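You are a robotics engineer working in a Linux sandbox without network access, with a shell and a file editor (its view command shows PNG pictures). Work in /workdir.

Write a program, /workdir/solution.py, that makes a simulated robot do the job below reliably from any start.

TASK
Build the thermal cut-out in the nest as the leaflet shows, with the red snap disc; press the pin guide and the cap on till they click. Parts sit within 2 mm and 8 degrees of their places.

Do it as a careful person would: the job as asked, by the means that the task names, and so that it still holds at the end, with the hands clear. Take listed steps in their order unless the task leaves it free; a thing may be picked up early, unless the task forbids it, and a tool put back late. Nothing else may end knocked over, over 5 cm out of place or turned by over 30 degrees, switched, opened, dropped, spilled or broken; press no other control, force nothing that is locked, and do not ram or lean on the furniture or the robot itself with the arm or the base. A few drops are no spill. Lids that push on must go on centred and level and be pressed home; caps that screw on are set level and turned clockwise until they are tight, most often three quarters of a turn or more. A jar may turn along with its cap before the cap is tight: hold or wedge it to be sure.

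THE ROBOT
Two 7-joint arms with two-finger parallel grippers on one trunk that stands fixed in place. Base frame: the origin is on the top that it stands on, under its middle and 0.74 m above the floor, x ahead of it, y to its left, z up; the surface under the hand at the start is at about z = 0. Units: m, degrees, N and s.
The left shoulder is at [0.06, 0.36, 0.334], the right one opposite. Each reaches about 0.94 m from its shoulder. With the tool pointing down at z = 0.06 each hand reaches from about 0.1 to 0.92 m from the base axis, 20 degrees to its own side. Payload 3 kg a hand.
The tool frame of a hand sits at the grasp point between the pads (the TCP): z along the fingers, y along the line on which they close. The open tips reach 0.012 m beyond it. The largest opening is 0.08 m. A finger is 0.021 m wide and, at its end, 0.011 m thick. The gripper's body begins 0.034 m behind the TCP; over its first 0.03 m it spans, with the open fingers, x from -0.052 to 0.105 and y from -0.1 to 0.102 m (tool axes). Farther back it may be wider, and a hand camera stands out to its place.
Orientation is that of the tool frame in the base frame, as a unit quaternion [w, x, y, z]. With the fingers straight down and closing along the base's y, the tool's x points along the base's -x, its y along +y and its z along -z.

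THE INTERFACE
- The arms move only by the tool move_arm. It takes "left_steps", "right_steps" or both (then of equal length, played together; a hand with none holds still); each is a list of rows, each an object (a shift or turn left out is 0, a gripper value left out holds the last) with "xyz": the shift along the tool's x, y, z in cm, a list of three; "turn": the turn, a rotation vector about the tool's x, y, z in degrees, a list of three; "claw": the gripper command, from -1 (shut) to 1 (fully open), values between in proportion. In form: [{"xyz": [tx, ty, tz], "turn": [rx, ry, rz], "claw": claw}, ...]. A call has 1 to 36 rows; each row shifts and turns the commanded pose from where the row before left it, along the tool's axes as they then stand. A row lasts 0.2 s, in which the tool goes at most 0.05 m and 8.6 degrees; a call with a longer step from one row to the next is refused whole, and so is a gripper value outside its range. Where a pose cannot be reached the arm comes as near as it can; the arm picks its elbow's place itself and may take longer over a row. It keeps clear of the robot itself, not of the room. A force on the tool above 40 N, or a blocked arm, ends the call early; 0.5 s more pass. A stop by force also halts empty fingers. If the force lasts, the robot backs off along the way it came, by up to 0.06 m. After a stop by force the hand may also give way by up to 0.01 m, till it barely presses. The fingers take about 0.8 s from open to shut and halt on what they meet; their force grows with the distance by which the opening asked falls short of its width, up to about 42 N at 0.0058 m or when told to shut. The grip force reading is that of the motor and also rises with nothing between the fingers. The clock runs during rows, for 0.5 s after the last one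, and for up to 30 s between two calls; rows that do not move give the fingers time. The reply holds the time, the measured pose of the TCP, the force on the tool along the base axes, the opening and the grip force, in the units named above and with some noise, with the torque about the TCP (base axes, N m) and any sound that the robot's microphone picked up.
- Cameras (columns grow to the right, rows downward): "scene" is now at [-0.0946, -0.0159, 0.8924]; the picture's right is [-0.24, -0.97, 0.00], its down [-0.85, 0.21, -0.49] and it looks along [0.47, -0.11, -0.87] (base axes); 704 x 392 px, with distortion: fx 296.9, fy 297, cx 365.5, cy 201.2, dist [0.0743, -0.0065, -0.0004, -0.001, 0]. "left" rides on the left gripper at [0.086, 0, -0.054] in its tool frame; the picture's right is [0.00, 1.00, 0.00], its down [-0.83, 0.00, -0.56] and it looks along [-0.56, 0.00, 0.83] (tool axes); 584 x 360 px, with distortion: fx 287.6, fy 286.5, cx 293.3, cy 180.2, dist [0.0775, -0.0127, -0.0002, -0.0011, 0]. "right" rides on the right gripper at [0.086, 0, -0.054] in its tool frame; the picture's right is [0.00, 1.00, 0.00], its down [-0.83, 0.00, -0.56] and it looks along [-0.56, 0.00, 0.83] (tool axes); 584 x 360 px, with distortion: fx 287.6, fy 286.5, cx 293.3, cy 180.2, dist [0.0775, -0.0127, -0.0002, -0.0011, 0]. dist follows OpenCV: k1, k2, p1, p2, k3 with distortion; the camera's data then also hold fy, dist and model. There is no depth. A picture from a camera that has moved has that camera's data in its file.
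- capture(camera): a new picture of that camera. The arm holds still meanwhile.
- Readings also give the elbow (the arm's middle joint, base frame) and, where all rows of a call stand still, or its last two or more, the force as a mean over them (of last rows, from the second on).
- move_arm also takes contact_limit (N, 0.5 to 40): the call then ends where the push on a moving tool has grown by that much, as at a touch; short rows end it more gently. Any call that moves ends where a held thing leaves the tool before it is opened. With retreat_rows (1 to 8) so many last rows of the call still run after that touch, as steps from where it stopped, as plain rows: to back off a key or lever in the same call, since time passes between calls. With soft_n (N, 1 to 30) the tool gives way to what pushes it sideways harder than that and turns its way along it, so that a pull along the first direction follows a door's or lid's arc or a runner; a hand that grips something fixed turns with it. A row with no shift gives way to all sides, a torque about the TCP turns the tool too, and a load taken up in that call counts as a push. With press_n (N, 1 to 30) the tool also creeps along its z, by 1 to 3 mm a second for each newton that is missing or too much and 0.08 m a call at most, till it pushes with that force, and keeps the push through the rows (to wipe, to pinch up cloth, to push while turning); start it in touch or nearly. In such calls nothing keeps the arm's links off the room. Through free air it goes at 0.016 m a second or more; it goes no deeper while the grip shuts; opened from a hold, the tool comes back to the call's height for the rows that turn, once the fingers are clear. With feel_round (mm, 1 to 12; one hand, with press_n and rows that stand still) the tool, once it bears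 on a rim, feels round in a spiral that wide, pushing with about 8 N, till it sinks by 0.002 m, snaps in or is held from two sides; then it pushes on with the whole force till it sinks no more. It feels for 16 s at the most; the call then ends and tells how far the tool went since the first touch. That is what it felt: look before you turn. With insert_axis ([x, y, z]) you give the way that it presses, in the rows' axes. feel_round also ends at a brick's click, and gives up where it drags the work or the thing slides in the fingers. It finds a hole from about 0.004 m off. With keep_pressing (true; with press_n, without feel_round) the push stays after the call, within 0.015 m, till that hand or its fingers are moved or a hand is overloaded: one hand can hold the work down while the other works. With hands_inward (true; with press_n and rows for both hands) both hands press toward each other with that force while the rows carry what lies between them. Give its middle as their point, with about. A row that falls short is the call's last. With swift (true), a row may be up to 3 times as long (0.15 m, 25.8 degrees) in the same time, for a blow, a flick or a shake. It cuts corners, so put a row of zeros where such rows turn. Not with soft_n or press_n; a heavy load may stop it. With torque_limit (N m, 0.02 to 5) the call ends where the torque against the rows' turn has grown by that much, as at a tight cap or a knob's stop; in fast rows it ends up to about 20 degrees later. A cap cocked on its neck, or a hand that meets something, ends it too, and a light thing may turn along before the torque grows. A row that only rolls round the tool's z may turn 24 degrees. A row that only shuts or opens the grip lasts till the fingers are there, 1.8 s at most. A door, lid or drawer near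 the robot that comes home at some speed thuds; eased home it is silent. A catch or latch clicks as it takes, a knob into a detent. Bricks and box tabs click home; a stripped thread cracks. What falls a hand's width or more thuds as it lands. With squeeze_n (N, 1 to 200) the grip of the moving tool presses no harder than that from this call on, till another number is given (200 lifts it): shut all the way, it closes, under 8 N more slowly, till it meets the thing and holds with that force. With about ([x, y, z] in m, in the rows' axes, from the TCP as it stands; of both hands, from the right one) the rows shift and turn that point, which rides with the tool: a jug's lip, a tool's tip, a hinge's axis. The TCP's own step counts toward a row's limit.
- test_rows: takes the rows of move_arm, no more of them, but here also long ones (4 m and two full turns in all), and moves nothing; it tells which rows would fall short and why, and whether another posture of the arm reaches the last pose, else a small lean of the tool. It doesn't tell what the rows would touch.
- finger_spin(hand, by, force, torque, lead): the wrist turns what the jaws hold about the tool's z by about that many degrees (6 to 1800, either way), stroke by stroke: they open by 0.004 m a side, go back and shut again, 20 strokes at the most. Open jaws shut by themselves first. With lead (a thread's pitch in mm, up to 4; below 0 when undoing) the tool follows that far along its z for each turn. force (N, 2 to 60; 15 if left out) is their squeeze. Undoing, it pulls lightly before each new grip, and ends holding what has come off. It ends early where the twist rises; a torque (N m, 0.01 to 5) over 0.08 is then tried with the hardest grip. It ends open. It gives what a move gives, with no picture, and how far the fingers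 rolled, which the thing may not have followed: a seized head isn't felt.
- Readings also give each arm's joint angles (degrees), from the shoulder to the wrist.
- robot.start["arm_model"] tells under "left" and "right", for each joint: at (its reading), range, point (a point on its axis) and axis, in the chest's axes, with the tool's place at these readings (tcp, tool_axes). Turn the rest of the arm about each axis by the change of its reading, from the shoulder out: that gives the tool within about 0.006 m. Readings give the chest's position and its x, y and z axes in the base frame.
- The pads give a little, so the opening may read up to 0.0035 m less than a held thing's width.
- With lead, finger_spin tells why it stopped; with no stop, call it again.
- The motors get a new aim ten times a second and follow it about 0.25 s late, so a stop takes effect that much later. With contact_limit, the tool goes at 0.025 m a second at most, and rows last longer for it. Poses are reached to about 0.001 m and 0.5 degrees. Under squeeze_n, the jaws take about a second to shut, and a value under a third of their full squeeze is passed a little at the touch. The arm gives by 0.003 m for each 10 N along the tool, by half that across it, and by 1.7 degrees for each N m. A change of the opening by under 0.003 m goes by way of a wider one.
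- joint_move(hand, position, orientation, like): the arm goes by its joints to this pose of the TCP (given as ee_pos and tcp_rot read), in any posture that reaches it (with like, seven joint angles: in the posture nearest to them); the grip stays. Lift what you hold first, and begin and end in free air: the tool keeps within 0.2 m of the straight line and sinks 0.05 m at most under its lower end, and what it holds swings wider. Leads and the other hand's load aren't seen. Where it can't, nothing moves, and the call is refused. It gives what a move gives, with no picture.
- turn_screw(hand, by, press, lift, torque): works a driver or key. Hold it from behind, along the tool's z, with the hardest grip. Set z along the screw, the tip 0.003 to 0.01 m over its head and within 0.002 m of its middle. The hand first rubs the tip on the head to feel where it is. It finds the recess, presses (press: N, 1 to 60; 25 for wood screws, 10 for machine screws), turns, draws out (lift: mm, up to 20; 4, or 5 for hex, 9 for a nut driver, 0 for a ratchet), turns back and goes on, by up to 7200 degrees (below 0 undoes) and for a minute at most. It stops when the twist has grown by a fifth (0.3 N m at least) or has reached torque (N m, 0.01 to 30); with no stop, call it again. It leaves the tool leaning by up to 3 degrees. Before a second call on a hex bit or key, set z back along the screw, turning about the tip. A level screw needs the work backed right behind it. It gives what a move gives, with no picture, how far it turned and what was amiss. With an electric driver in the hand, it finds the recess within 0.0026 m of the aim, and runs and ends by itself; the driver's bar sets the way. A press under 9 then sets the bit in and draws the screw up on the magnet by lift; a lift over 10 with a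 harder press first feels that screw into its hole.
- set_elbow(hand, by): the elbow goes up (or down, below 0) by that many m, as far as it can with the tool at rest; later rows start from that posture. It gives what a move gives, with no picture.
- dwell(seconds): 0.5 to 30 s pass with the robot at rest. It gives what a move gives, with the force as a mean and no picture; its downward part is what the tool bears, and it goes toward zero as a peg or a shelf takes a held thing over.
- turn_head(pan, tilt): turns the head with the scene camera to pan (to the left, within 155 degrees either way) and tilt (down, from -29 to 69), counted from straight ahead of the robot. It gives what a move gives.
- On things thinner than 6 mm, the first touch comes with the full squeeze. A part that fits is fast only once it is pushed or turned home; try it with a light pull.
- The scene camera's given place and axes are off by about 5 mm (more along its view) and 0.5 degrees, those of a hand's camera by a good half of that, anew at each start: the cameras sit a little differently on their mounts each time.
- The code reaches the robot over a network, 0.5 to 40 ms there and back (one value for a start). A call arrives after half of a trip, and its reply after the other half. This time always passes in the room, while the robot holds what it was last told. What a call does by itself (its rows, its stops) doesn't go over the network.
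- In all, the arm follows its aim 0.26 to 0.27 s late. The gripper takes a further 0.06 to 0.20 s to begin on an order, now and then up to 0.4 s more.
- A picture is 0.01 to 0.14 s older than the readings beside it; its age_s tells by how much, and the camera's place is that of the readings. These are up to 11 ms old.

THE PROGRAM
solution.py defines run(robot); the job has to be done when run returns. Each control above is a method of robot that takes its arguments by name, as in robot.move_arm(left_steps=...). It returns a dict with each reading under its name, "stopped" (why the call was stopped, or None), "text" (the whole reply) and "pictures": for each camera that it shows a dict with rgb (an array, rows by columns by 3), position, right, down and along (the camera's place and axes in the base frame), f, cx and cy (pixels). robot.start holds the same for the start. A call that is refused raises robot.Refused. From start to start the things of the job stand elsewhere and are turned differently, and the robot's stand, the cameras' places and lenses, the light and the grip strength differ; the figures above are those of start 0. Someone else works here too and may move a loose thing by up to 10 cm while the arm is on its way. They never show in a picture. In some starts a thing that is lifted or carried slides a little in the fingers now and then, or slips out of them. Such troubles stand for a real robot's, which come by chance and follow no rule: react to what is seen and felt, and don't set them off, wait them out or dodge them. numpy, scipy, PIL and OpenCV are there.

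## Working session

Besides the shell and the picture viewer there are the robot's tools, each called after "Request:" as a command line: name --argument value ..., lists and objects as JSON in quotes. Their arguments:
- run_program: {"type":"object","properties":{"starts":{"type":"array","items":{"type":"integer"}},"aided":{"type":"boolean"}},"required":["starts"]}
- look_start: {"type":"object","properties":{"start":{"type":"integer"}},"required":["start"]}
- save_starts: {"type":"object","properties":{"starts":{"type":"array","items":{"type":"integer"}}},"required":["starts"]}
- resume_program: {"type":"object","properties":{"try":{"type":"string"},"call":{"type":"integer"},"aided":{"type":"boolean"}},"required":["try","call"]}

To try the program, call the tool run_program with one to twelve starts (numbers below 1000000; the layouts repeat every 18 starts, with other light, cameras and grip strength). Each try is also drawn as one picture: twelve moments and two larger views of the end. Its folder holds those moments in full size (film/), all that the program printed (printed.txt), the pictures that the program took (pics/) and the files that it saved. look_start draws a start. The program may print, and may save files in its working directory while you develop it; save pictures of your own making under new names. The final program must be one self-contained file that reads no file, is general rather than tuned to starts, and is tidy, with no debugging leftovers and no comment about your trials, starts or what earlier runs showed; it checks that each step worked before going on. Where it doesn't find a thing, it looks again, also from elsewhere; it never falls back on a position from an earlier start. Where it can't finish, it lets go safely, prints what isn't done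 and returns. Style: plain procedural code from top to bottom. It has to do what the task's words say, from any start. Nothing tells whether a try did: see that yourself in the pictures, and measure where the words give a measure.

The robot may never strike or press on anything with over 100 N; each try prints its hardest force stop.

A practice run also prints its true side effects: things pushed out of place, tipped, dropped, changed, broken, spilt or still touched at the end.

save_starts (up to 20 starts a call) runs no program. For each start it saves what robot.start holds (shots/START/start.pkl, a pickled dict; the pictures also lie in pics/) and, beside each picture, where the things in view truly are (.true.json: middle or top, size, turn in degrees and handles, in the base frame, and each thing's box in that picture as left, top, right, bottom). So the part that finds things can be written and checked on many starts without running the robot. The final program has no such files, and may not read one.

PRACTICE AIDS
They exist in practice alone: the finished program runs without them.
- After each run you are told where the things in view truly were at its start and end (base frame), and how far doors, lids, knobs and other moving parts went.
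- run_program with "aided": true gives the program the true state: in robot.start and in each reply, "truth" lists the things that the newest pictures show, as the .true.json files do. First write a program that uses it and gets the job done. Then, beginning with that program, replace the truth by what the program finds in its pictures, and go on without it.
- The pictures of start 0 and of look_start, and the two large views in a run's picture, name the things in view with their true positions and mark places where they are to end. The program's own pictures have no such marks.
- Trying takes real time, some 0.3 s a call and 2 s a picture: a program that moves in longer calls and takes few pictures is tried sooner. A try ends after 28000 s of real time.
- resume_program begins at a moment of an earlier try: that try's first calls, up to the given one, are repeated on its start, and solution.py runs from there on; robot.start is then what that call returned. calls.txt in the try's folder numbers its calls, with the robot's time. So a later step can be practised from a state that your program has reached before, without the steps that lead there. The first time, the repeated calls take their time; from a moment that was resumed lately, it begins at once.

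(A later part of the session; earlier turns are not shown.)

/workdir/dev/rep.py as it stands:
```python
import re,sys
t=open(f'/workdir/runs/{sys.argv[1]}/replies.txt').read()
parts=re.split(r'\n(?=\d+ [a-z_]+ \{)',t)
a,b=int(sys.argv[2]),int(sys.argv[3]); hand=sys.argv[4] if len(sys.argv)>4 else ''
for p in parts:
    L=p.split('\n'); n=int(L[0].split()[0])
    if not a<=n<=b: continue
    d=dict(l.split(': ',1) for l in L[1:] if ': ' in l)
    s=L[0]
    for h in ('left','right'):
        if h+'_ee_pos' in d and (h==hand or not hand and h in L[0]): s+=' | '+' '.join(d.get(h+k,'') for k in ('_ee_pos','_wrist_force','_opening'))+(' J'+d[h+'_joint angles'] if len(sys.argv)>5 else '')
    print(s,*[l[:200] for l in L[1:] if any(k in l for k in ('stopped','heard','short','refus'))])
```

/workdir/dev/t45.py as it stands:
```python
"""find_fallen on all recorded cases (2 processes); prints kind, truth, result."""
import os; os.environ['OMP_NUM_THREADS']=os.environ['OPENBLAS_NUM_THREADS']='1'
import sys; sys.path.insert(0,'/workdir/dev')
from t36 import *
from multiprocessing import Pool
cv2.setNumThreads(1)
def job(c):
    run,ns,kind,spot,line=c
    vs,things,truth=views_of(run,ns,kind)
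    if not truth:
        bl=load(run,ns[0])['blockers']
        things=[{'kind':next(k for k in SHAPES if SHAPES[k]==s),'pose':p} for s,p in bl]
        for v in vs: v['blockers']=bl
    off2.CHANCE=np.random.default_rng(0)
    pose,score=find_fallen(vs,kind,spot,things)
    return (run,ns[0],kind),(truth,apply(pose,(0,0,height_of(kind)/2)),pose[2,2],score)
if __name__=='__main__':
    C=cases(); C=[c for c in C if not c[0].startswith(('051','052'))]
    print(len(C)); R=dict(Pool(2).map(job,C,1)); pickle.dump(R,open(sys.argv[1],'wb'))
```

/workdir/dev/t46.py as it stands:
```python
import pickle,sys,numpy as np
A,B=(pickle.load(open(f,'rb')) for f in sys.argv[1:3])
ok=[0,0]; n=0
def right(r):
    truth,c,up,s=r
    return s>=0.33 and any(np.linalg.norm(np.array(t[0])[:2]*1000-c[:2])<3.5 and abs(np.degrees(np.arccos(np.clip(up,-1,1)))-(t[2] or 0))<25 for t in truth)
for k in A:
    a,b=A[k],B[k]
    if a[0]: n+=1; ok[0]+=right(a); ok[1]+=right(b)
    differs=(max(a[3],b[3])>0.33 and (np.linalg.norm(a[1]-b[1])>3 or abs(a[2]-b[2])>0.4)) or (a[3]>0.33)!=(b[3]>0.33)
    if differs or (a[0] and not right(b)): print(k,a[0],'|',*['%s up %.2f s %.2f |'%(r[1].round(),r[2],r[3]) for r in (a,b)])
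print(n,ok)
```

Request:
run_program --starts '[336,337,338,339,340,341,342,343,344,345,346,347]'

```text
start 336: the program ran to its end; ended at 785 s after 629 calls; force stops 0; side effects: none; picture: runs/056_start336/film.png
truly, at the start (base frame, m): ceramic body middle [0.256, 0.208, 0.012], turned 7.0 degrees; terminal block middle [0.363, -0.066, 0.007], turned -169.0 degrees; terminal block middle [0.372, -0.232, 0.007], turned -167.0 degrees; contact bridge middle [0.25, -0.159, 0.007], turned 172.0 degrees; red snap disc middle [0.185, 0.015, 0.004], turned -177.0 degrees; pin guide middle [0.377, 0.103, 0.006], turned 100.0 degrees; sensing cap middle [0.509, -0.203, 0.006], turned 32.0 degrees; leaflet middle [0.607, 0.063, 0.133], turned -91.0 degrees; blue snap disc middle [0.42, -0.08, 0.004], turned 90.0 degrees; thumb nut middle [0.44, 0.36, 0.008], turned 90.0 degrees
truly, at the end (base frame, m): ceramic body middle [0.301, -0.04, 0.028], turned -90.0 degrees; terminal block middle [0.301, -0.018, 0.029], turned 90.0 degrees; pin guide middle [0.301, -0.04, 0.04], turned 90.0 degrees; sensing cap middle [0.301, -0.04, 0.048], turned 67.0 degrees; dial thermometer middle [0.308, 0.42, 0.041], turned -90.0 degrees; cartridge heater middle [0.308, 0.482, 0.03], turned -90.0 degrees; cartridge heater middle [0.308, 0.358, 0.03], turned -90.0 degrees; thumb nut middle [0.38, 0.36, 0.008], turned 90.0 degrees; ceramic stand-off middle [0.38, 0.495, 0.01], turned -90.0 degrees; sample switch middle [0.252, 0.354, 0.022], turned -90.0 degrees; thumb nut middle [0.44, 0.36, 0.008], turned 90.0 degrees; ceramic stand-off middle [0.44, 0.495, 0.01], turned -90.0 degrees; finger guard middle [0.44, 0.67, 0.036], turned -90.0 degrees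; leaflet middle [0.623, 0.67, 0.133], turned -90.0 degrees
The terminal has slipped from the fingers.
The cut-out is built.

start 337: the program ran to its end; ended at 463 s after 375 calls; force stops 0; side effects: none; picture: runs/056_start337/film.png
truly, at the start (base frame, m): ceramic body middle [0.116, 0.17, 0.012], turned 133.0 degrees; terminal block middle [0.378, -0.085, 0.007], turned -126.0 degrees; terminal block middle [0.341, -0.313, 0.007], turned -88.0 degrees; contact bridge middle [0.431, -0.15, 0.007], turned 54.0 degrees; red snap disc middle [0.175, -0.123, 0.004], turned 86.0 degrees; pin guide middle [0.435, 0.077, 0.006], turned 75.0 degrees; sensing cap middle [0.419, -0.004, 0.006], turned -96.0 degrees; leaflet middle [0.625, 0.055, 0.133], turned -88.0 degrees; thumb nut middle [0.44, 0.36, 0.008], turned 90.0 degrees; blue snap disc middle [0.42, -0.08, 0.004], turned 90.0 degrees; thumb nut middle [0.38, 0.36, 0.008], turned 90.0 degrees
truly, at the end (base frame, m): ceramic body middle [0.299, -0.04, 0.028], turned 90.0 degrees; terminal block middle [0.3, -0.019, 0.029], turned 90.0 degrees; pin guide middle [0.299, -0.04, 0.04], turned -90.0 degrees; sensing cap middle [0.299, -0.04, 0.048], turned -67.0 degrees; dial thermometer middle [0.308, 0.42, 0.041], turned -90.0 degrees; cartridge heater middle [0.308, 0.358, 0.03], turned -90.0 degrees; cartridge heater middle [0.308, 0.482, 0.03], turned -90.0 degrees; brass spacer middle [0.38, 0.43, 0.006], turned -90.0 degrees; thumb nut middle [0.38, 0.36, 0.008], turned 90.0 degrees; ceramic stand-off middle [0.38, 0.495, 0.01], turned -90.0 degrees; sample switch middle [0.252, 0.354, 0.022], turned -90.0 degrees; brass spacer middle [0.44, 0.43, 0.006], turned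 -90.0 degrees; thumb nut middle [0.44, 0.36, 0.008], turned 90.0 degrees; ceramic stand-off middle [0.44, 0.495, 0.01], turned -90.0 degrees; finger guard middle [0.44, 0.67, 0.036], turned -90.0 degrees
The cut-out is built.

start 338: the program ran to its end; ended at 528 s after 423 calls; force stops 0; side effects: none; picture: runs/056_start338/film.png
truly, at the start (base frame, m): ceramic body middle [0.311, 0.241, 0.012], turned 0.0 degrees; terminal block middle [0.19, -0.021, 0.007], turned 121.0 degrees; terminal block middle [0.13, -0.052, 0.007], turned -15.0 degrees; red snap disc middle [0.43, -0.038, 0.004], turned 82.0 degrees; pin guide middle [0.122, 0.061, 0.006], turned -151.0 degrees; sensing cap middle [0.205, -0.131, 0.006], turned -173.0 degrees; leaflet middle [0.583, 0.122, 0.133], turned -90.0 degrees; thumb nut middle [0.39, 0.46, 0.008], turned 90.0 degrees; thumb nut middle [0.33, 0.46, 0.008], turned 90.0 degrees; brass spacer middle [0.39, 0.53, 0.006], turned -90.0 degrees; cartridge heater middle [0.258, 0.458, 0.03], turned -90.0 degrees; brass spacer middle [0.33, 0.53, 0.006], turned -90.0 degrees; dial thermometer middle [0.258, 0.52, 0.041], turned -90.0 degrees; ceramic stand-off middle [0.39, 0.595, 0.01], turned -90.0 degrees; blue snap disc middle [0.37, 0.02, 0.004], turned 90.0 degrees; ceramic stand-off middle [0.33, 0.595, 0.01], turned -90.0 degrees
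truly, at the end (base frame, m): ceramic body middle [0.25, 0.06, 0.028], turned -90.0 degrees; terminal block middle [0.25, 0.082, 0.029], turned 90.0 degrees; red snap disc middle [0.25, 0.06, 0.046], turned 172.0 degrees; pin guide middle [0.25, 0.06, 0.04], turned 90.0 degrees; sensing cap middle [0.25, 0.06, 0.048], turned -139.0 degrees; dial thermometer middle [0.258, 0.52, 0.041], turned -90.0 degrees; thumb nut middle [0.39, 0.46, 0.008], turned 90.0 degrees; thumb nut middle [0.33, 0.46, 0.008], turned 90.0 degrees; brass spacer middle [0.39, 0.53, 0.006], turned -90.0 degrees; brass spacer middle [0.33, 0.53, 0.006], turned -90.0 degrees; ceramic stand-off middle [0.39, 0.595, 0.01], turned -90.0 degrees; ceramic stand-off middle [0.33, 0.595, 0.01], turned -90.0 degrees
The cut-out is built.

start 339: the program ran to its end; ended at 504 s after 418 calls; force stops 0; side effects: none; picture: runs/056_start339/film.png
truly, at the start (base frame, m): ceramic body middle [0.282, 0.283, 0.012], turned -37.0 degrees; terminal block middle [0.217, -0.05, 0.007], turned -36.0 degrees; red snap disc middle [0.195, 0.099, 0.004], turned -111.0 degrees; pin guide middle [0.479, 0.082, 0.006], turned -179.0 degrees; sensing cap middle [0.415, -0.172, 0.006], turned -42.0 degrees; leaflet middle [0.626, 0.049, 0.133], turned -92.0 degrees; thumb nut middle [0.44, 0.51, 0.008], turned 90.0 degrees; thumb nut middle [0.38, 0.51, 0.008], turned 90.0 degrees; brass spacer middle [0.44, 0.58, 0.006], turned -90.0 degrees; cartridge heater middle [0.308, 0.508, 0.03], turned -90.0 degrees; blue snap disc middle [0.42, 0.07, 0.004], turned 90.0 degrees; brass spacer middle [0.38, 0.58, 0.006], turned -90.0 degrees; dial thermometer middle [0.308, 0.57, 0.041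], turned -90.0 degrees; ceramic stand-off middle [0.44, 0.645, 0.01], turned -90.0 degrees; ceramic stand-off middle [0.38, 0.645, 0.01], turned -90.0 degrees
truly, at the end (base frame, m): ceramic body middle [0.3, 0.11, 0.028], turned -90.0 degrees; terminal block middle [0.3, 0.132, 0.029], turned 90.0 degrees; terminal block middle [0.3, 0.088, 0.029], turned -90.0 degrees; contact bridge middle [0.3, 0.11, 0.035], turned 89.0 degrees; red snap disc middle [0.3, 0.11, 0.046], turned -140.0 degrees; pin guide middle [0.3, 0.11, 0.04], turned -90.0 degrees; sensing cap middle [0.3, 0.11, 0.048], turned 17.0 degrees; dial thermometer middle [0.308, 0.57, 0.041], turned -90.0 degrees; cartridge heater middle [0.308, 0.508, 0.03], turned -90.0 degrees; thumb nut middle [0.38, 0.51, 0.008], turned 90.0 degrees; thumb nut middle [0.44, 0.51, 0.008], turned 90.0 degrees; brass spacer middle [0.38, 0.58, 0.006], turned -90.0 degrees; cartridge heater middle [0.308, 0.632, 0.03], turned -90.0 degrees; sample switch middle [0.252, 0.592, 0.022], turned -90.0 degrees; brass spacer middle [0.44, 0.58, 0.006], turned -90.0 degrees; sample switch middle [0.252, 0.636, 0.022], turned -90.0 degrees
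The cut-out is built.

start 340: the program ran to its end; ended at 531 s after 441 calls; force stops 0; side effects: none; picture: runs/056_start340/film.png
truly, at the start (base frame, m): ceramic body middle [0.361, 0.033, 0.012], turned -138.0 degrees; terminal block middle [0.089, 0.108, 0.007], turned 57.0 degrees; terminal block middle [0.312, -0.081, 0.007], turned 38.0 degrees; contact bridge middle [0.196, 0.306, 0.007], turned 142.0 degrees; red snap disc middle [0.335, 0.239, 0.004], turned 180.0 degrees; pin guide middle [0.16, 0.152, 0.006], turned 94.0 degrees; sensing cap middle [0.193, -0.024, 0.006], turned 95.0 degrees; leaflet middle [0.541, 0.157, 0.133], turned -94.0 degrees; thumb nut middle [0.39, 0.56, 0.008], turned 90.0 degrees; thumb nut middle [0.33, 0.56, 0.008], turned 90.0 degrees; cartridge heater middle [0.258, 0.558, 0.03], turned -90.0 degrees; brass spacer middle [0.39, 0.63, 0.006], turned -90.0 degrees; dial thermometer middle [0.258, 0.62, 0.041], turned -90.0 degrees; blue snap disc middle [0.37, 0.12, 0.004], turned 90.0 degrees; brass spacer middle [0.33, 0.63, 0.006], turned -90.0 degrees
truly, at the end (base frame, m): ceramic body middle [0.25, 0.161, 0.028], turned -90.0 degrees; terminal block middle [0.251, 0.182, 0.029], turned 89.0 degrees; terminal block middle [0.25, 0.139, 0.029], turned -90.0 degrees; red snap disc middle [0.25, 0.161, 0.046], turned -151.0 degrees; pin guide middle [0.25, 0.161, 0.04], turned 90.0 degrees; sensing cap middle [0.25, 0.161, 0.048], turned 95.0 degrees; cartridge heater middle [0.258, 0.558, 0.03], turned -90.0 degrees; dial thermometer middle [0.258, 0.62, 0.041], turned -90.0 degrees; thumb nut middle [0.33, 0.56, 0.008], turned 90.0 degrees; thumb nut middle [0.39, 0.56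, 0.008], turned 90.0 degrees; brass spacer middle [0.33, 0.63, 0.006], turned -90.0 degrees; brass spacer middle [0.39, 0.63, 0.006], turned -90.0 degrees; leaflet middle [0.541, 0.157, 0.133], turned -94.0 degrees; cartridge heater middle [0.258, 0.682, 0.03], turned -90.0 degrees; ceramic stand-off middle [0.33, 0.695, 0.01], turned -90.0 degrees; ceramic stand-off middle [0.39, 0.695, 0.01], turned -90.0 degrees
The cut-out is built.

start 341: the program ran to its end; ended at 511 s after 402 calls; force stops 0; side effects: none; picture: runs/056_start341/film.png
truly, at the start (base frame, m): ceramic body middle [0.422, 0.126, 0.012], turned -84.0 degrees; terminal block middle [0.162, -0.121, 0.007], turned 52.0 degrees; terminal block middle [0.217, 0.121, 0.007], turned -15.0 degrees; contact bridge middle [0.192, 0.179, 0.007], turned 5.0 degrees; red snap disc middle [0.19, -0.012, 0.004], turned -174.0 degrees; pin guide middle [0.286, -0.067, 0.006], turned -36.0 degrees; sensing cap middle [0.439, -0.141, 0.006], turned -135.0 degrees; leaflet middle [0.59, 0.143, 0.133], turned -98.0 degrees; blue snap disc middle [0.42, 0.02, 0.004], turned 90.0 degrees; thumb nut middle [0.44, 0.46, 0.008], turned 90.0 degrees; thumb nut middle [0.38, 0.46, 0.008], turned 90.0 degrees; cartridge heater middle [0.308, 0.458, 0.03], turned -90.0 degrees; brass spacer middle [0.44, 0.53, 0.006], turned -90.0 degrees; dial thermometer middle [0.308, 0.52, 0.041], turned -90.0 degrees; brass spacer middle [0.38, 0.53, 0.006], turned -90.0 degrees
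truly, at the end (base frame, m): ceramic body middle [0.3, 0.061, 0.028], turned 90.0 degrees; terminal block middle [0.3, 0.083, 0.029], turned 90.0 degrees; terminal block middle [0.3, 0.039, 0.029], turned -91.0 degrees; red snap disc middle [0.3, 0.061, 0.046], turned -144.0 degrees; pin guide middle [0.3, 0.061, 0.04], turned -90.0 degrees; sensing cap middle [0.3, 0.061, 0.048], turned -106.0 degrees; dial thermometer middle [0.308, 0.52, 0.041], turned -90.0 degrees; cartridge heater middle [0.308, 0.458, 0.03], turned -90.0 degrees; thumb nut middle [0.38, 0.46, 0.008], turned 90.0 degrees; thumb nut middle [0.44, 0.46, 0.008], turned 90.0 degrees; cartridge heater middle [0.308, 0.582, 0.03], turned -90.0 degrees; brass spacer middle [0.38, 0.53, 0.006], turned -90.0 degrees; brass spacer middle [0.44, 0.53, 0.006], turned -90.0 degrees; ceramic stand-off middle [0.38, 0.595, 0.01], turned -90.0 degrees; sample switch middle [0.252, 0.586, 0.022], turned -90.0 degrees; ceramic stand-off middle [0.44, 0.595, 0.01], turned -90.0 degrees
The cut-out is built.

start 342: the program ran to its end; ended at 466 s after 392 calls; force stops 0; side effects: none; picture: runs/056_start342/film.png
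truly, at the start (base frame, m): ceramic body middle [0.28, 0.079, 0.012], turned -107.0 degrees; terminal block middle [0.367, -0.186, 0.007], turned 148.0 degrees; terminal block middle [0.184, -0.17, 0.007], turned -118.0 degrees; contact bridge middle [0.222, -0.082, 0.007], turned -82.0 degrees; red snap disc middle [0.43, -0.005, 0.004], turned 122.0 degrees; pin guide middle [0.431, -0.342, 0.006], turned 84.0 degrees; sensing cap middle [0.448, -0.07, 0.006], turned 169.0 degrees; leaflet middle [0.622, -0.176, 0.133], turned -88.0 degrees; blue snap disc middle [0.42, -0.18, 0.004], turned 90.0 degrees; thumb nut middle [0.44, 0.26, 0.008], turned 90.0 degrees; thumb nut middle [0.38, 0.26, 0.008], turned 90.0 degrees; brass spacer middle [0.44, 0.33, 0.006], turned -90.0 degrees; dial thermometer middle [0.308, 0.32, 0.041], turned -90.0 degrees; cartridge heater middle [0.308, 0.258, 0.03], turned -90.0 degrees; brass spacer middle [0.38, 0.33, 0.006], turned -90.0 degrees; ceramic stand-off middle [0.44, 0.395, 0.01], turned -90.0 degrees
truly, at the end (base frame, m): ceramic body middle [0.301, -0.14, 0.028], turned -90.0 degrees; terminal block middle [0.3, -0.118, 0.029], turned 90.0 degrees; terminal block middle [0.301, -0.162, 0.029], turned -90.0 degrees; pin guide middle [0.301, -0.14, 0.04], turned 90.0 degrees; sensing cap middle [0.301, -0.14, 0.048], turned 79.0 degrees; dial thermometer middle [0.308, 0.32, 0.041], turned -90.0 degrees; cartridge heater middle [0.308, 0.382, 0.03], turned -90.0 degrees; ceramic stand-off middle [0.38, 0.395, 0.01], turned -90.0 degrees; sample switch middle [0.252, 0.386, 0.022], turned -90.0 degrees; ceramic stand-off middle [0.44, 0.395, 0.01], turned -90.0 degrees; sample switch middle [0.252, 0.342,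 0.022], turned -90.0 degrees; finger guard middle [0.44, 0.57, 0.036], turned -90.0 degrees; brass spacer middle [0.38, 0.33, 0.006], turned -90.0 degrees; cartridge heater middle [0.308, 0.258, 0.03], turned -90.0 degrees; brass spacer middle [0.44, 0.33, 0.006], turned -90.0 degrees; sample switch middle [0.252, 0.298, 0.022], turned -90.0 degrees
The cut-out is built.

start 343: the program ran to its end; ended at 554 s after 434 calls; force stops 0; side effects: none; picture: runs/056_start343/film.png
truly, at the start (base frame, m): ceramic body middle [0.163, 0.058, 0.012], turned 32.0 degrees; terminal block middle [0.19, -0.29, 0.007], turned 15.0 degrees; terminal block middle [0.354, -0.091, 0.007], turned 28.0 degrees; contact bridge middle [0.035, -0.132, 0.007], turned 171.0 degrees; red snap disc middle [0.262, 0.148, 0.004], turned -115.0 degrees; pin guide middle [0.352, 0.097, 0.006], turned 46.0 degrees; sensing cap middle [0.268, -0.107, 0.006], turned -77.0 degrees; leaflet middle [0.549, 0.001, 0.133], turned -94.0 degrees; thumb nut middle [0.39, 0.41, 0.008], turned 90.0 degrees; blue snap disc middle [0.37, -0.03, 0.004], turned 90.0 degrees; brass spacer middle [0.39, 0.48, 0.006], turned -90.0 degrees; thumb nut middle [0.33, 0.41, 0.008], turned 90.0 degrees; ceramic stand-off middle [0.39, 0.545, 0.01], turned -90.0 degrees; brass spacer middle [0.33, 0.48, 0.006], turned -90.0 degrees; cartridge heater middle [0.258, 0.408, 0.03], turned -90.0 degrees; dial thermometer middle [0.258, 0.47, 0.041], turned -90.0 degrees
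truly, at the end (base frame, m): ceramic body middle [0.25, 0.011, 0.028], turned 90.0 degrees; terminal block middle [0.25, 0.033, 0.029], turned 90.0 degrees; red snap disc middle [0.249, 0.011, 0.046], turned -114.0 degrees; pin guide middle [0.25, 0.011, 0.04], turned 91.0 degrees; sensing cap middle [0.25, 0.011, 0.048], turned -77.0 degrees; dial thermometer middle [0.258, 0.47, 0.041], turned -90.0 degrees; cartridge heater middle [0.258, 0.408, 0.03], turned -90.0 degrees; thumb nut middle [0.39, 0.41, 0.008], turned 90.0 degrees; thumb nut middle [0.33, 0.41, 0.008], turned 90.0 degrees; brass spacer middle [0.39, 0.48, 0.006], turned -90.0 degrees; brass spacer middle [0.33, 0.48, 0.006], turned -90.0 degrees; cartridge heater middle [0.258, 0.532, 0.03], turned -90.0 degrees; ceramic stand-off middle [0.39, 0.545, 0.01], turned -90.0 degrees; ceramic stand-off middle [0.33, 0.545, 0.01], turned -90.0 degrees; finger guard middle [0.39, 0.72, 0.036], turned -90.0 degrees
The body has slipped from the fingers.
The cut-out is built.

start 344: the program ran to its end; ended at 470 s after 393 calls; force stops 0; side effects: none; picture: runs/056_start344/film.png
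truly, at the start (base frame, m): ceramic body middle [0.164, 0.045, 0.012], turned 0.0 degrees; terminal block middle [0.348, -0.129, 0.007], turned 21.0 degrees; terminal block middle [0.419, -0.055, 0.007], turned -55.0 degrees; contact bridge middle [0.455, -0.112, 0.007], turned -20.0 degrees; red snap disc middle [0.346, 0.174, 0.004], turned 21.0 degrees; pin guide middle [0.178, 0.127, 0.006], turned -85.0 degrees; sensing cap middle [0.415, -0.167, 0.006], turned -8.0 degrees; leaflet middle [0.62, 0.094, 0.133], turned -91.0 degrees; blue snap disc middle [0.42, 0.02, 0.004], turned 90.0 degrees; thumb nut middle [0.44, 0.46, 0.008], turned 90.0 degrees; thumb nut middle [0.38, 0.46, 0.008], turned 90.0 degrees; brass spacer middle [0.44, 0.53, 0.006], turned -90.0 degrees; cartridge heater middle [0.308, 0.458, 0.03], turned -90.0 degrees
truly, at the end (base frame, m): ceramic body middle [0.3, 0.06, 0.028], turned -90.0 degrees; terminal block middle [0.301, 0.082, 0.029], turned 90.0 degrees; terminal block middle [0.3, 0.038, 0.029], turned -91.0 degrees; pin guide middle [0.3, 0.06, 0.04], turned -90.0 degrees; sensing cap middle [0.3, 0.06, 0.048], turned 22.0 degrees; dial thermometer middle [0.308, 0.52, 0.041], turned -90.0 degrees; cartridge heater middle [0.308, 0.458, 0.03], turned -90.0 degrees; thumb nut middle [0.38, 0.46, 0.008], turned 90.0 degrees; thumb nut middle [0.44, 0.46, 0.008], turned 90.0 degrees; cartridge heater middle [0.308, 0.582, 0.03], turned -90.0 degrees; brass spacer middle [0.38, 0.53, 0.006], turned -90.0 degrees; brass spacer middle [0.44, 0.53, 0.006], turned -90.0 degrees; ceramic stand-off middle [0.38, 0.595, 0.01], turned -90.0 degrees; ceramic stand-off middle [0.44, 0.595, 0.01], turned -90.0 degrees
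The cut-out is built.

start 345: the program ran to its end; ended at 504 s after 393 calls; force stops 0; side effects: none; picture: runs/056_start345/film.png
truly, at the start (base frame, m): ceramic body middle [0.273, 0.215, 0.012], turned 73.0 degrees; terminal block middle [0.259, -0.253, 0.007], turned 21.0 degrees; terminal block middle [0.356, -0.186, 0.007], turned -3.0 degrees; contact bridge middle [0.139, 0.024, 0.007], turned 7.0 degrees; red snap disc middle [0.204, 0.058, 0.004], turned -144.0 degrees; pin guide middle [0.241, -0.028, 0.006], turned 133.0 degrees; sensing cap middle [0.376, -0.073, 0.006], turned 37.0 degrees; leaflet middle [0.589, 0.025, 0.133], turned -91.0 degrees; blue snap disc middle [0.42, 0.02, 0.004], turned 90.0 degrees; thumb nut middle [0.44, 0.46, 0.008], turned 90.0 degrees; thumb nut middle [0.38, 0.46, 0.008], turned 90.0 degrees
truly, at the end (base frame, m): ceramic body middle [0.301, 0.06, 0.028], turned 90.0 degrees; terminal block middle [0.3, 0.082, 0.029], turned 90.0 degrees; red snap disc middle [0.301, 0.06, 0.046], turned -174.0 degrees; pin guide middle [0.301, 0.06, 0.04], turned 90.0 degrees; sensing cap middle [0.301, 0.06, 0.048], turned 45.0 degrees; dial thermometer middle [0.308, 0.52, 0.041], turned -90.0 degrees; cartridge heater middle [0.308, 0.458, 0.03], turned -90.0 degrees; thumb nut middle [0.38, 0.46, 0.008], turned 90.0 degrees; thumb nut middle [0.44, 0.46, 0.008], turned 90.0 degrees; cartridge heater middle [0.308, 0.582, 0.03], turned -90.0 degrees; brass spacer middle [0.38, 0.53, 0.006], turned -90.0 degrees; brass spacer middle [0.44, 0.53, 0.006], turned -90.0 degrees; ceramic stand-off middle [0.38, 0.595, 0.01], turned -90.0 degrees; ceramic stand-off middle [0.44, 0.595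, 0.01], turned -90.0 degrees
The cut-out is built.

start 346: the program ran to its end; ended at 524 s after 417 calls; force stops 0; side effects: none; picture: runs/056_start346/film.png
truly, at the start (base frame, m): ceramic body middle [0.182, 0.261, 0.012], turned -23.0 degrees; terminal block middle [0.231, -0.231, 0.007], turned -28.0 degrees; contact bridge middle [0.164, -0.192, 0.007], turned 74.0 degrees; red snap disc middle [0.227, -0.17, 0.004], turned -132.0 degrees; pin guide middle [0.155, -0.078, 0.006], turned 148.0 degrees; sensing cap middle [0.366, -0.122, 0.006], turned -152.0 degrees; leaflet middle [0.572, -0.008, 0.133], turned -93.0 degrees; blue snap disc middle [0.37, -0.03, 0.004], turned 90.0 degrees; thumb nut middle [0.39, 0.41, 0.008], turned 90.0 degrees
truly, at the end (base frame, m): ceramic body middle [0.25, 0.011, 0.028], turned -90.0 degrees; terminal block middle [0.25, 0.033, 0.029], turned 90.0 degrees; terminal block middle [0.25, -0.011, 0.029], turned -90.0 degrees; red snap disc middle [0.249, 0.011, 0.046], turned -132.0 degrees; pin guide middle [0.25, 0.011, 0.04], turned -90.0 degrees; sensing cap middle [0.25, 0.011, 0.048], turned 178.0 degrees; dial thermometer middle [0.258, 0.47, 0.041], turned -90.0 degrees; thumb nut middle [0.33, 0.41, 0.008], turned 90.0 degrees; thumb nut middle [0.39, 0.41, 0.008], turned 90.0 degrees; brass spacer middle [0.33, 0.48, 0.006], turned -90.0 degrees; brass spacer middle [0.39, 0.48, 0.006], turned -90.0 degrees; ceramic stand-off middle [0.33, 0.545, 0.01], turned -90.0 degrees; ceramic stand-off middle [0.39, 0.545, 0.01], turned -90.0 degrees; finger guard middle [0.39, 0.72, 0.036], turned -90.0 degrees
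The cut-out is built.

start 347: the program ran to its end; ended at 614 s after 481 calls; force stops 2, the hardest at 40 N; side effects: none; picture: runs/056_start347/film.png
truly, at the start (base frame, m): ceramic body middle [0.284, 0.243, 0.012], turned 154.0 degrees; terminal block middle [0.317, -0.059, 0.007], turned 34.0 degrees; terminal block middle [0.383, -0.166, 0.007], turned 153.0 degrees; contact bridge middle [0.267, 0.125, 0.007], turned -108.0 degrees; red snap disc middle [0.181, 0.059, 0.004], turned -180.0 degrees; pin guide middle [0.104, -0.054, 0.006], turned 17.0 degrees; sensing cap middle [0.268, -0.131, 0.006], turned -44.0 degrees; leaflet middle [0.555, 0.083, 0.133], turned -87.0 degrees; blue snap disc middle [0.37, -0.03, 0.004], turned 90.0 degrees; thumb nut middle [0.39, 0.41, 0.008], turned 90.0 degrees; brass spacer middle [0.39, 0.48, 0.006], turned -90.0 degrees; thumb nut middle [0.33, 0.41, 0.008], turned 90.0 degrees
truly, at the end (base frame, m): ceramic body middle [0.251, 0.01, 0.028], turned 90.0 degrees; terminal block middle [0.251, 0.032, 0.029], turned 90.0 degrees; pin guide middle [0.251, 0.01, 0.04], turned -90.0 degrees; sensing cap middle [0.251, 0.01, 0.048], turned -45.0 degrees; dial thermometer middle [0.258, 0.47, 0.041], turned -90.0 degrees; thumb nut middle [0.33, 0.41, 0.008], turned 90.0 degrees; thumb nut middle [0.39, 0.41, 0.008], turned 90.0 degrees; brass spacer middle [0.33, 0.48, 0.006], turned -90.0 degrees; brass spacer middle [0.39, 0.48, 0.006], turned -90.0 degrees; ceramic stand-off middle [0.33, 0.545, 0.01], turned -90.0 degrees; ceramic stand-off middle [0.39, 0.545, 0.01], turned -90.0 degrees; finger guard middle [0.39, 0.72, 0.036], turned -90.0 degrees
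The cut-out is built.
```

```bash
cd /workdir && ls -la /tmp/f_old.pkl /tmp/f_new2.pkl; pgrep -af t45.py; python3 dev/t46.py /tmp/f_old.pkl /tmp/f_new2.pkl | tail -30
```

```text
-rw-r--r-- 1 agent agent 32446 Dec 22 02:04 /tmp/f_old.pkl
Traceback (most recent call last):
  File "/workdir/dev/t46.py", line 2, in <module>
    A,B=(pickle.load(open(f,'rb')) for f in sys.argv[1:3])
    ^^^
  File "/workdir/dev/t46.py", line 2, in <genexpr>
    A,B=(pickle.load(open(f,'rb')) for f in sys.argv[1:3])
                     ~~~~^^^^^^^^
FileNotFoundError: [Errno 2] No such file or directory: '/tmp/f_new2.pkl'
```

```bash
cd /workdir && python3 dev/sum.py 056 | tail -60; ls runs/056_start347; wc -l runs/056_start347/log.txt
```

```text
   [190] plan aside terminal left [ 363.97 -66.31 15.41 -169.01 12. ] to [ 360. -159.73 0. 145.99 0. ] cost 6.74
   [208] LOST terminal [ 362.53 -66.01 0. -169.54 0. ] [ 361.3 -159. 31. 145.71 12.17]
   [225] RECOVER terminal [ 361.92 -112.5 ] 4 [ 357.95 -163.65 0.03 146.66 0.15] [0. 0. 1.] 0.59
   [237] hover terminal [ 361.59 -160.2 0. 151.79 0. ] [-0.86 -4.66 0. 0. 0. 5.81] 0.05
   [244] found again terminal [ 300.85 -238.12 0. 176.15 0. ] 0.66
   [246] plan aside terminal left [ 300.8 -238.12 13.6 -93.85 0. ] to [ 360. -159.73 0. 86.15 0. ] cost 5.62
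   [265] set down terminal [-0.58 0.36 -0.2 0.12 0.11 -0.53]
   [284] RECOVER terminal [ 360. -159.73] 4 [ 359.73 -159.7 0.08 86.89 0.45] [ 0. -0.01 1. ] 0.61
   [360] held bridge opening 6.80 sag -1.50 0.48
   [372] held bridge opening 6.90 sag -1.50 0.49
   [379] held bridge opening 6.80 sag -1.50 0.49
   [385] held bridge opening 6.80 sag -1.50 0.47
   [397] held bridge opening 6.60 sag -1.50 0.47
   [408] held bridge opening 6.60 sag -1.50 0.44
   [419] held bridge opening 6.60 sag -1.50 0.46
   [422] set down bridge [ 0.74 0.27 -2.7 -0.11 0.01 -0.31]
   [558] plan aside cap right [ 511.69 -208.38 16.98 120. 30. ] to [320. 100.27 0. 45. 0. ] cost 7.52
   [583] set down cap [ 0.79 -0.54 1.13 -0.1 -0.02 0.01]
   [592] found again cap [320.78 100.57 0. -0. 0. ] 0.40
   [627] placed cap [300.29 -41.35 42. 29.88 0. ] [-0.69 -1.64 0. 0. 0. 0. ] 0.70
== 056_start337 [375 463s 613w] end | lowers 8 placed 7 plans 8 failed tests 0
   [162] plan aside terminal right [376.79 -85.52 13.6 144.67 0. ] to [240. 80.17 0. 144.67 0. ] cost 6.77
   [181] set down terminal [-1.31 -0.47 -0.3 0.11 -0.46 0.26]
== 056_start338 [423 528s 650w] end | lowers 16 placed 7 plans 8 failed tests 3
   [161] plan aside terminal left [ 190. -19.49 13.6 -150.39 0. ] to [360. 100.2 0. 164.61 0. ] cost 5.22
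   [183] set down terminal [ 0.88 -0.92 -0.1 -0.27 -0.21 -0.28]
   [421] placed cap [249.44 61.49 42. 30.09 0. ] [ 0.89 1.51 0. 0. 0. -0. ] 0.81
== 056_start339 [418 504s 614w] end | lowers 10 placed 7 plans 7 failed tests 0
   [44] unfold left [262.9 174.8 164.2 25.54 0. ] [ 70.38 -64.24]
== 056_start340 [441 531s 728w] end | lowers 10 placed 7 plans 9 failed tests 25
   [255] plan aside bridge right [198.99 304.03 18.41 157.96 12. ] to [300. 40.11 0. -82.04 0. ] cost 6.93
   [278] set down bridge [ 0.96 0.24 0.32 -0.11 -0.19 -0.16]
== 056_start341 [402 511s 624w] end | lowers 11 placed 7 plans 7 failed tests 0
   [200] held terminal opening 11.10 sag -1.50 0.45
   [320] placed guide [299.97 61.22 34. -90.41 0. ] [-1.81 0.42 0. 0. 0. -0.12] 0.69
== 056_start342 [392 466s 638w] end | lowers 10 placed 7 plans 8 failed tests 0
   [166] plan aside terminal left [ 367.23 -186.24 13.6 -32.7 0. ] to [380. 60.24 0. 102.3 0. ] cost 6.49
   [186] set down terminal [ 0.58 0.24 -0.3 0.34 -0.13 -0.04]
   [310] placed guide [ 300.37 -141.22 34. 89.91 0. ] [-1.75 -1.01 0. 0. 0. 0.15] 0.66
== 056_start343 [434 554s 712w] end | lowers 10 placed 7 plans 9 failed tests 5
   [107] LOST body [163.44 58.34 0. 32.52 0. ] [250. 10.2 54.1 90.41 0.58]
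   [124] RECOVER body [206.72 34.27] 4 [184.36 33.24 0.38 87.32 0.61] [0.01 0.01 1. ] 0.64
   [211] plan aside terminal left [ 192.52 -289.12 15.41 -164.03 12. ] to [160. -89.87 0. 15.97 0. ] cost 6.56
   [230] set down terminal [ 0.72 -0.05 -0.34 0.19 -0.03 0.11]
== 056_start344 [393 470s 609w] end | lowers 15 placed 7 plans 7 failed tests 0
   [191] held terminal opening 10.90 sag 1.50 0.56
== 056_start345 [393 504s 603w] end | lowers 10 placed 7 plans 7 failed tests 0
== 056_start346 [417 524s 664w] end | lowers 9 placed 7 plans 10 failed tests 5
   [95] plan aside body right [184.53 259.23 15.41 156.64 12. ] to [320. 150.23 0. -68.36 0. ] cost 8.76
   [114] set down body [ 0.14 -0.59 -0.94 0.2 -0.19 0.15]
   [184] plan aside terminal left [431.11 48.94 13.6 -11.18 0. ] to [380. 130.23 0. 123.82 0. ] cost 7.99
   [204] set down terminal [ 0.72 0.19 0.4 -0.26 -0.32 -0.16]
== 056_start347 [481 614s 745w] end | lowers 14 placed 7 plans 10 failed tests 1
   [97] hover body [283.74 239.48 0. -21.57 0. ] [ 1.23 -3.08 0. 0. 0. 4.43] 0.02
   [104] found again body [288.18 181.27 0. -41.69 0. ] 0.69
   [106] plan aside body right [288.18 181.27 13.6 48.31 0. ] to [340. 150.07 0. -41.69 0. ] cost 7.90
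   [131] stopped: stopped in row 4 (right hand): the force on the tool passed its limit at 40 N (the readings are from after the stop); the commanded pose is now the measure
   [133] stopped: stopped in row 4 (right hand): the force on the tool passed its limit at 40 N (the readings are from after the stop); the commanded pose is now the measure
   [136] set down body [ 0.64 -0.44 -14.3 0.1 0.05 0. ]
   [155] RECOVER body [340. 150.07] 4 [314.91 169.87 0.4 -47.81 0.67] [ 0.01 -0. 1. ] 0.57
calls.txt
film
film.png
log.txt
pics
printed.txt
replies.txt
solution.py
v008.pkl
v012.pkl
v019.pkl
v023.pkl
v030.pkl
v034.pkl
v038.pkl
v042.pkl
v050.pkl
v054.pkl
v058.pkl
v062.pkl
v070.pkl
v074.pkl
v081.pkl
v085.pkl
v092.pkl
v097.pkl
v104.pkl
v111.pkl
v116.pkl
v143.pkl
v147.pkl
v151.pkl
v155.pkl
v162.pkl
v167.pkl
v180.pkl
v190.pkl
v197.pkl
v202.pkl
v214.pkl
v228.pkl
v237.pkl
v242.pkl
v258.pkl
v273.pkl
v282.pkl
v287.pkl
v299.pkl
v312.pkl
v331.pkl
v336.pkl
v350.pkl
v384.pkl
v391.pkl
v396.pkl
v413.pkl
v420.pkl
v428.pkl
v437.pkl
v442.pkl
v457.pkl
v479.pkl
139 runs/056_start347/log.txt
```

```bash
cd /workdir && sed -n 25,75p runs/056_start347/log.txt | cut -c1-260; python3 dev/rep.py 056_start347 104 142 right | cut -c1-220
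```

```text
[131 195s 435w]    stopped: stopped in row 4 (right hand): the force on the tool passed its limit at 40 N (the readings are from after the stop); the commanded pose is now the measured one
[133 196s 437w]    stopped: stopped in row 4 (right hand): the force on the tool passed its limit at 40 N (the readings are from after the stop); the commanded pose is now the measured one
[136 200s 442w] set down body [  0.64  -0.44 -14.3    0.1    0.05   0.  ]
[155 220s 525w] RECOVER body [340.   150.07] 4 [314.91 169.87   0.4  -47.81   0.67] [ 0.01 -0.    1.  ] 0.57
[157 220s 530w] plan body right [314.91 169.87  20.1  132.19   0.  ] cost 1.23
[162 249s 535w]    seen body [314.85 170.1    0.   -48.55   0.  ] moved 0.24 score 0.73 0.73
[162 249s 535w]    seen bridge [267.35 124.48   0.    71.84   0.  ] moved 0.35 score 0.87 0.87
[167 253s 539w] hover body [314.65 170.71   0.   -48.66   0.  ] [-0.59  0.26  0.    0.    0.   -0.12] 0.71
[168 254s 539w]    settled 0 [ 0.53 -0.   -1.1   0.    0.    0.25]
[174 260s 543w]    settled 4 [-0.39 -0.02 -0.8   0.    0.   -0.11]
[175 262s 545w] gripped body opening 39.10 [ 0.32 -0.05  0.7   0.    0.    0.11]
[180 266s 550w] held body opening 39.10 sag 0.00 0.61
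[180 266s 550w] carrier [-0.1  -0.1  -0.    0.    0.   -0.08]
[183 269s 553w]    settled 2 [-0.05 -0.16  0.5  -0.   -0.16 -0.07]
[184 271s 554w] lowered [0. 0.] [ 0.44 -0.24 -4.3   0.    0.16  0.07] [-0.5, 1.2, -0.6]
[185 273s 555w] lowered [0. 0.] [ 0.14  0.06 -0.1   0.    0.16  0.07] [-0.6, 1.0, 0.2]
[190 278s 557w] placed body [249.93   9.56  16.   -89.89   0.  ] [ 0.6  -0.12  0.    0.    0.    0.13] 0.74
[192 278s 558w] plan terminal right [328.12 -52.16  14.1   34.19   0.  ] cost 1.87
[197 284s 561w]    seen spare disc [370.31 -29.98   0.    -0.     0.  ] moved 1.45 score 0.87 0.87
[197 284s 563w]    seen terminal [317.17 -59.8    0.    34.29   0.  ] moved 0.23 score 0.80 0.80
[202 288s 566w] hover terminal [317.06 -59.72   0.    33.73   0.  ] [-0.05  0.13  0.    0.    0.   -0.56] 0.79
[203 289s 566w]    settled 0 [ 0.58  0.6  -0.3   0.11  0.03  0.1 ]
[208 294s 569w]    settled 3 [ 0.42 -0.23  0.4  -0.41 -0.24  0.2 ]
[209 296s 570w] gripped terminal opening 10.70 [-0.42  0.23 -0.4   0.41  0.24 -0.2 ]
[214 300s 575w] held terminal opening 10.70 sag -0.50 0.63
[214 300s 576w] carrier [ 0.04 -0.08  0.    0.    0.   -0.02]
[221 307s 579w]    settled 5 [ 0.08 -0.64 -0.1  -0.08  0.08 -0.09]
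[222 311s 581w] lowered [0. 0.] [ 0.22  0.14 -0.1   0.08 -0.08  0.09] [-1.1, -1.3, 0.3]
[223 312s 582w] drawn [-0.88  0.14 -0.    0.08 -0.08  0.09] [0.4, -1.3, -0.1]
[228 317s 586w] placed terminal [249.79  32.16  22.    88.95   0.  ] [ 0.46  0.18  0.    0.    0.   -1.15] 0.69
[232 321s 588w] plan terminal left [ 370.74 -160.72   14.1   154.69    0.  ] cost 1.31
[237 330s 594w]    seen terminal [ 382.84 -166.5     0.    153.19    0.  ] moved 0.10 score 0.77 0.77
[242 334s 596w] hover terminal [ 381.85 -166.17    0.    153.08    0.  ] [ 1.03  0.15  0.    0.    0.   -0.11] 0.74
[244 335s 597w]    settled 1 [ 0.44 -0.49 -0.7  -0.03 -0.11  0.1 ]
[252 344s 602w]    settled 5 [-0.09  1.34  0.5  -0.06  0.25 -0.01]
[253 345s 603w] gripped terminal opening 10.90 [ 0.09 -1.34 -0.6   0.06 -0.25  0.01]
[258 351s 608w] held terminal opening 10.90 sag 0.00 0.56
[258 351s 609w] carrier [-0.43  0.08  0.    0.    0.   -0.17]
[265 358s 614w]    settled 5 [-0.02 -0.65  0.2  -0.02 -0.01 -0.35]
[266 360s 615w] lowered [0. 0.] [  0.38   0.74 -10.2    0.02   0.01   0.26] [-0.2, -0.1, 0.0]
[267 363s 617w] lowered [0. 0.] [0.42 0.85 0.4  0.02 0.01 0.26] [-0.8, -0.8, 0.5]
[268 364s 618w] drawn [-0.78  0.55  0.1   0.02  0.01  0.26] [-0.4, -0.8, 0.3]
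[273 370s 621w] placed terminal [250.79 -11.68  22.   -90.12   0.  ] [-0.44  0.74  0.    0.    0.   -0.06] 0.68
[277 374s 623w] plan bridge right [267.35 124.48  19.1   71.84   0.  ] cost 0.88
[282 380s 627w]    seen bridge [267.57 125.09   0.    71.39   0.  ] moved 0.65 score 0.83 0.83
[287 384s 629w] hover bridge [267.5  125.64   0.    71.35   0.  ] [ 0.5   0.25  0.    0.    0.   -0.04] 0.76
[291 388s 631w]    settled 3 [ 0.27  0.02  0.8  -0.03 -0.16  0.1 ]
[293 390s 632w]    settled 0 [-0.13 -0.27 -0.5  -0.03 -0.16  0.1 ]
[294 392s 633w] gripped bridge opening 6.20 [ 0.14  0.27  0.5   0.03  0.16 -0.1 ]
[299 396s 636w]    turned 0.25
[299 396s 636w] held bridge opening 6.20 sag 0.50 0.66
104 capture {'camera': 'right'}
105 test_rows {'right_steps': 3}
106 test_rows {'right_steps': 6}
107 move_arm {'right_steps': 3, 'squeeze_n': 200} | [0.2833, 0.2429, 0.1288] [-0.2, 0.4, -0.3] 0.0758
108 test_rows {'right_steps': 2}
109 move_arm {'right_steps': 10} | [0.2875, 0.1829, 0.1289] [-0.1, -0.2, 0.4] 0.0758
110 dwell {'seconds': 0.5} | [0.288, 0.1828, 0.1294] [-0.9, 0.3, -0.6] 0.0758
111 capture {'camera': 'right'}
112 test_rows {'right_steps': 1}
113 move_arm {'right_steps': 2} | [0.287, 0.1823, 0.0593] [-0.4, 0.8, 0.1] 0.0758
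114 move_arm {'right_steps': 4, 'contact_limit': 4} | [0.2868, 0.182, 0.0401] [-0.6, 0.1, 0.3] 0.0758
115 dwell {'seconds': 0.5} | [0.2867, 0.1818, 0.0392] [0.0, -0.6, -0.1] 0.0758
116 capture {'camera': 'right'}
117 move_arm {'right_steps': 1} | [0.2878, 0.1832, 0.0389] [-0.4, 0.6, -1.3] 0.0758
118 move_arm {'right_steps': 2} | [0.2887, 0.1805, 0.0402] [-0.2, 0.0, -0.2] 0.0758
119 move_arm {'right_steps': 2} | [0.2878, 0.1824, 0.0395] [-0.3, -0.4, -0.8] 0.0758
120 move_arm {'right_steps': 2} | [0.2896, 0.1821, 0.0392] [0.4, 1.3, -0.6] 0.0758
121 move_arm {'right_steps': 2} | [0.2889, 0.1808, 0.0398] [0.4, 0.5, -0.4] 0.0758
122 move_arm {'right_steps': 2} | [0.2885, 0.1816, 0.039] [0.4, 0.3, -0.4] 0.0758
123 move_arm {'right_steps': 8, 'contact_limit': 3} | [0.2895, 0.1818, 0.0161] [0.1, -0.1, 0.4] 0.0758
124 move_arm {'right_steps': 2, 'contact_limit': 3} | [0.2881, 0.182, 0.0125] [0.1, -0.1, -0.5] 0.0758
125 move_arm {'right_steps': 2} | [0.2894, 0.1812, 0.0139] [-0.5, 0.2, -0.8] 0.0758
126 move_arm {'right_steps': 2} | [0.288, 0.1826, 0.0139] [1.5, 0.1, 0.0] 0.0758
127 move_arm {'right_steps': 2} | [0.2889, 0.1811, 0.0141] [-0.1, 0.4, -0.4] 0.0758
128 move_arm {'right_steps': 2} | [0.2888, 0.1813, 0.0137] [-0.2, 0.1, -0.1] 0.0758
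129 move_arm {'right_steps': 3, 'squeeze_n': 200} | [0.2888, 0.1812, 0.0137] [0.3, -0.2, 0.0] 0.0671
130 test_rows {'right_steps': 3}
131 move_arm {'right_steps': 4} | [0.3404, 0.1473, 0.0302] [0.3, 0.0, -0.8] 0.03 stopped in row 4 (right hand): the force on the tool passed its limit at 40 N (the readings are from after the stop); the commanded pose is
132 test_rows {'right_steps': 3}
133 move_arm {'right_steps': 4} | [0.2871, 0.1817, 0.0349] [0.1, 0.7, 1.8] 0.0373 stopped in row 4 (right hand): the force on the tool passed its limit at 40 N (the readings are from after the stop); the commanded pose i
134 test_rows {'right_steps': 3}
135 move_arm {'right_steps': 4} | [0.3412, 0.1487, 0.0296] [0.9, 0.3, 0.6] 0.0374
136 move_arm {'right_steps': 17, 'contact_limit': 2.5} | [0.3399, 0.1493, 0.0279] [-0.3, 0.3, 0.3] 0.0374 stopped in row 3 (right hand): the force on the tool changed by as much as was asked; the commanded pose now lies 
137 move_arm {'right_steps': 3, 'squeeze_n': 200} | [0.34, 0.1493, 0.028] [-0.3, 0.4, 0.5] 0.0741
138 move_arm {'right_steps': 3} | [0.3415, 0.1501, 0.058] [0.2, 0.1, 1.3] 0.0741
139 move_arm {'right_steps': 3, 'squeeze_n': 200} | [0.3415, 0.1501, 0.058] [-0.1, 0.1, 0.1] 0.08
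140 test_rows {'right_steps': 6}
141 move_arm {'right_steps': 24} | [0.3255, 0.1702, 0.1428] [1.3, -0.6, 0.3] 0.08
142 dwell {'seconds': 0.5} | [0.3254, 0.1704, 0.1429] [-0.6, 0.3, -1.1] 0.08
```

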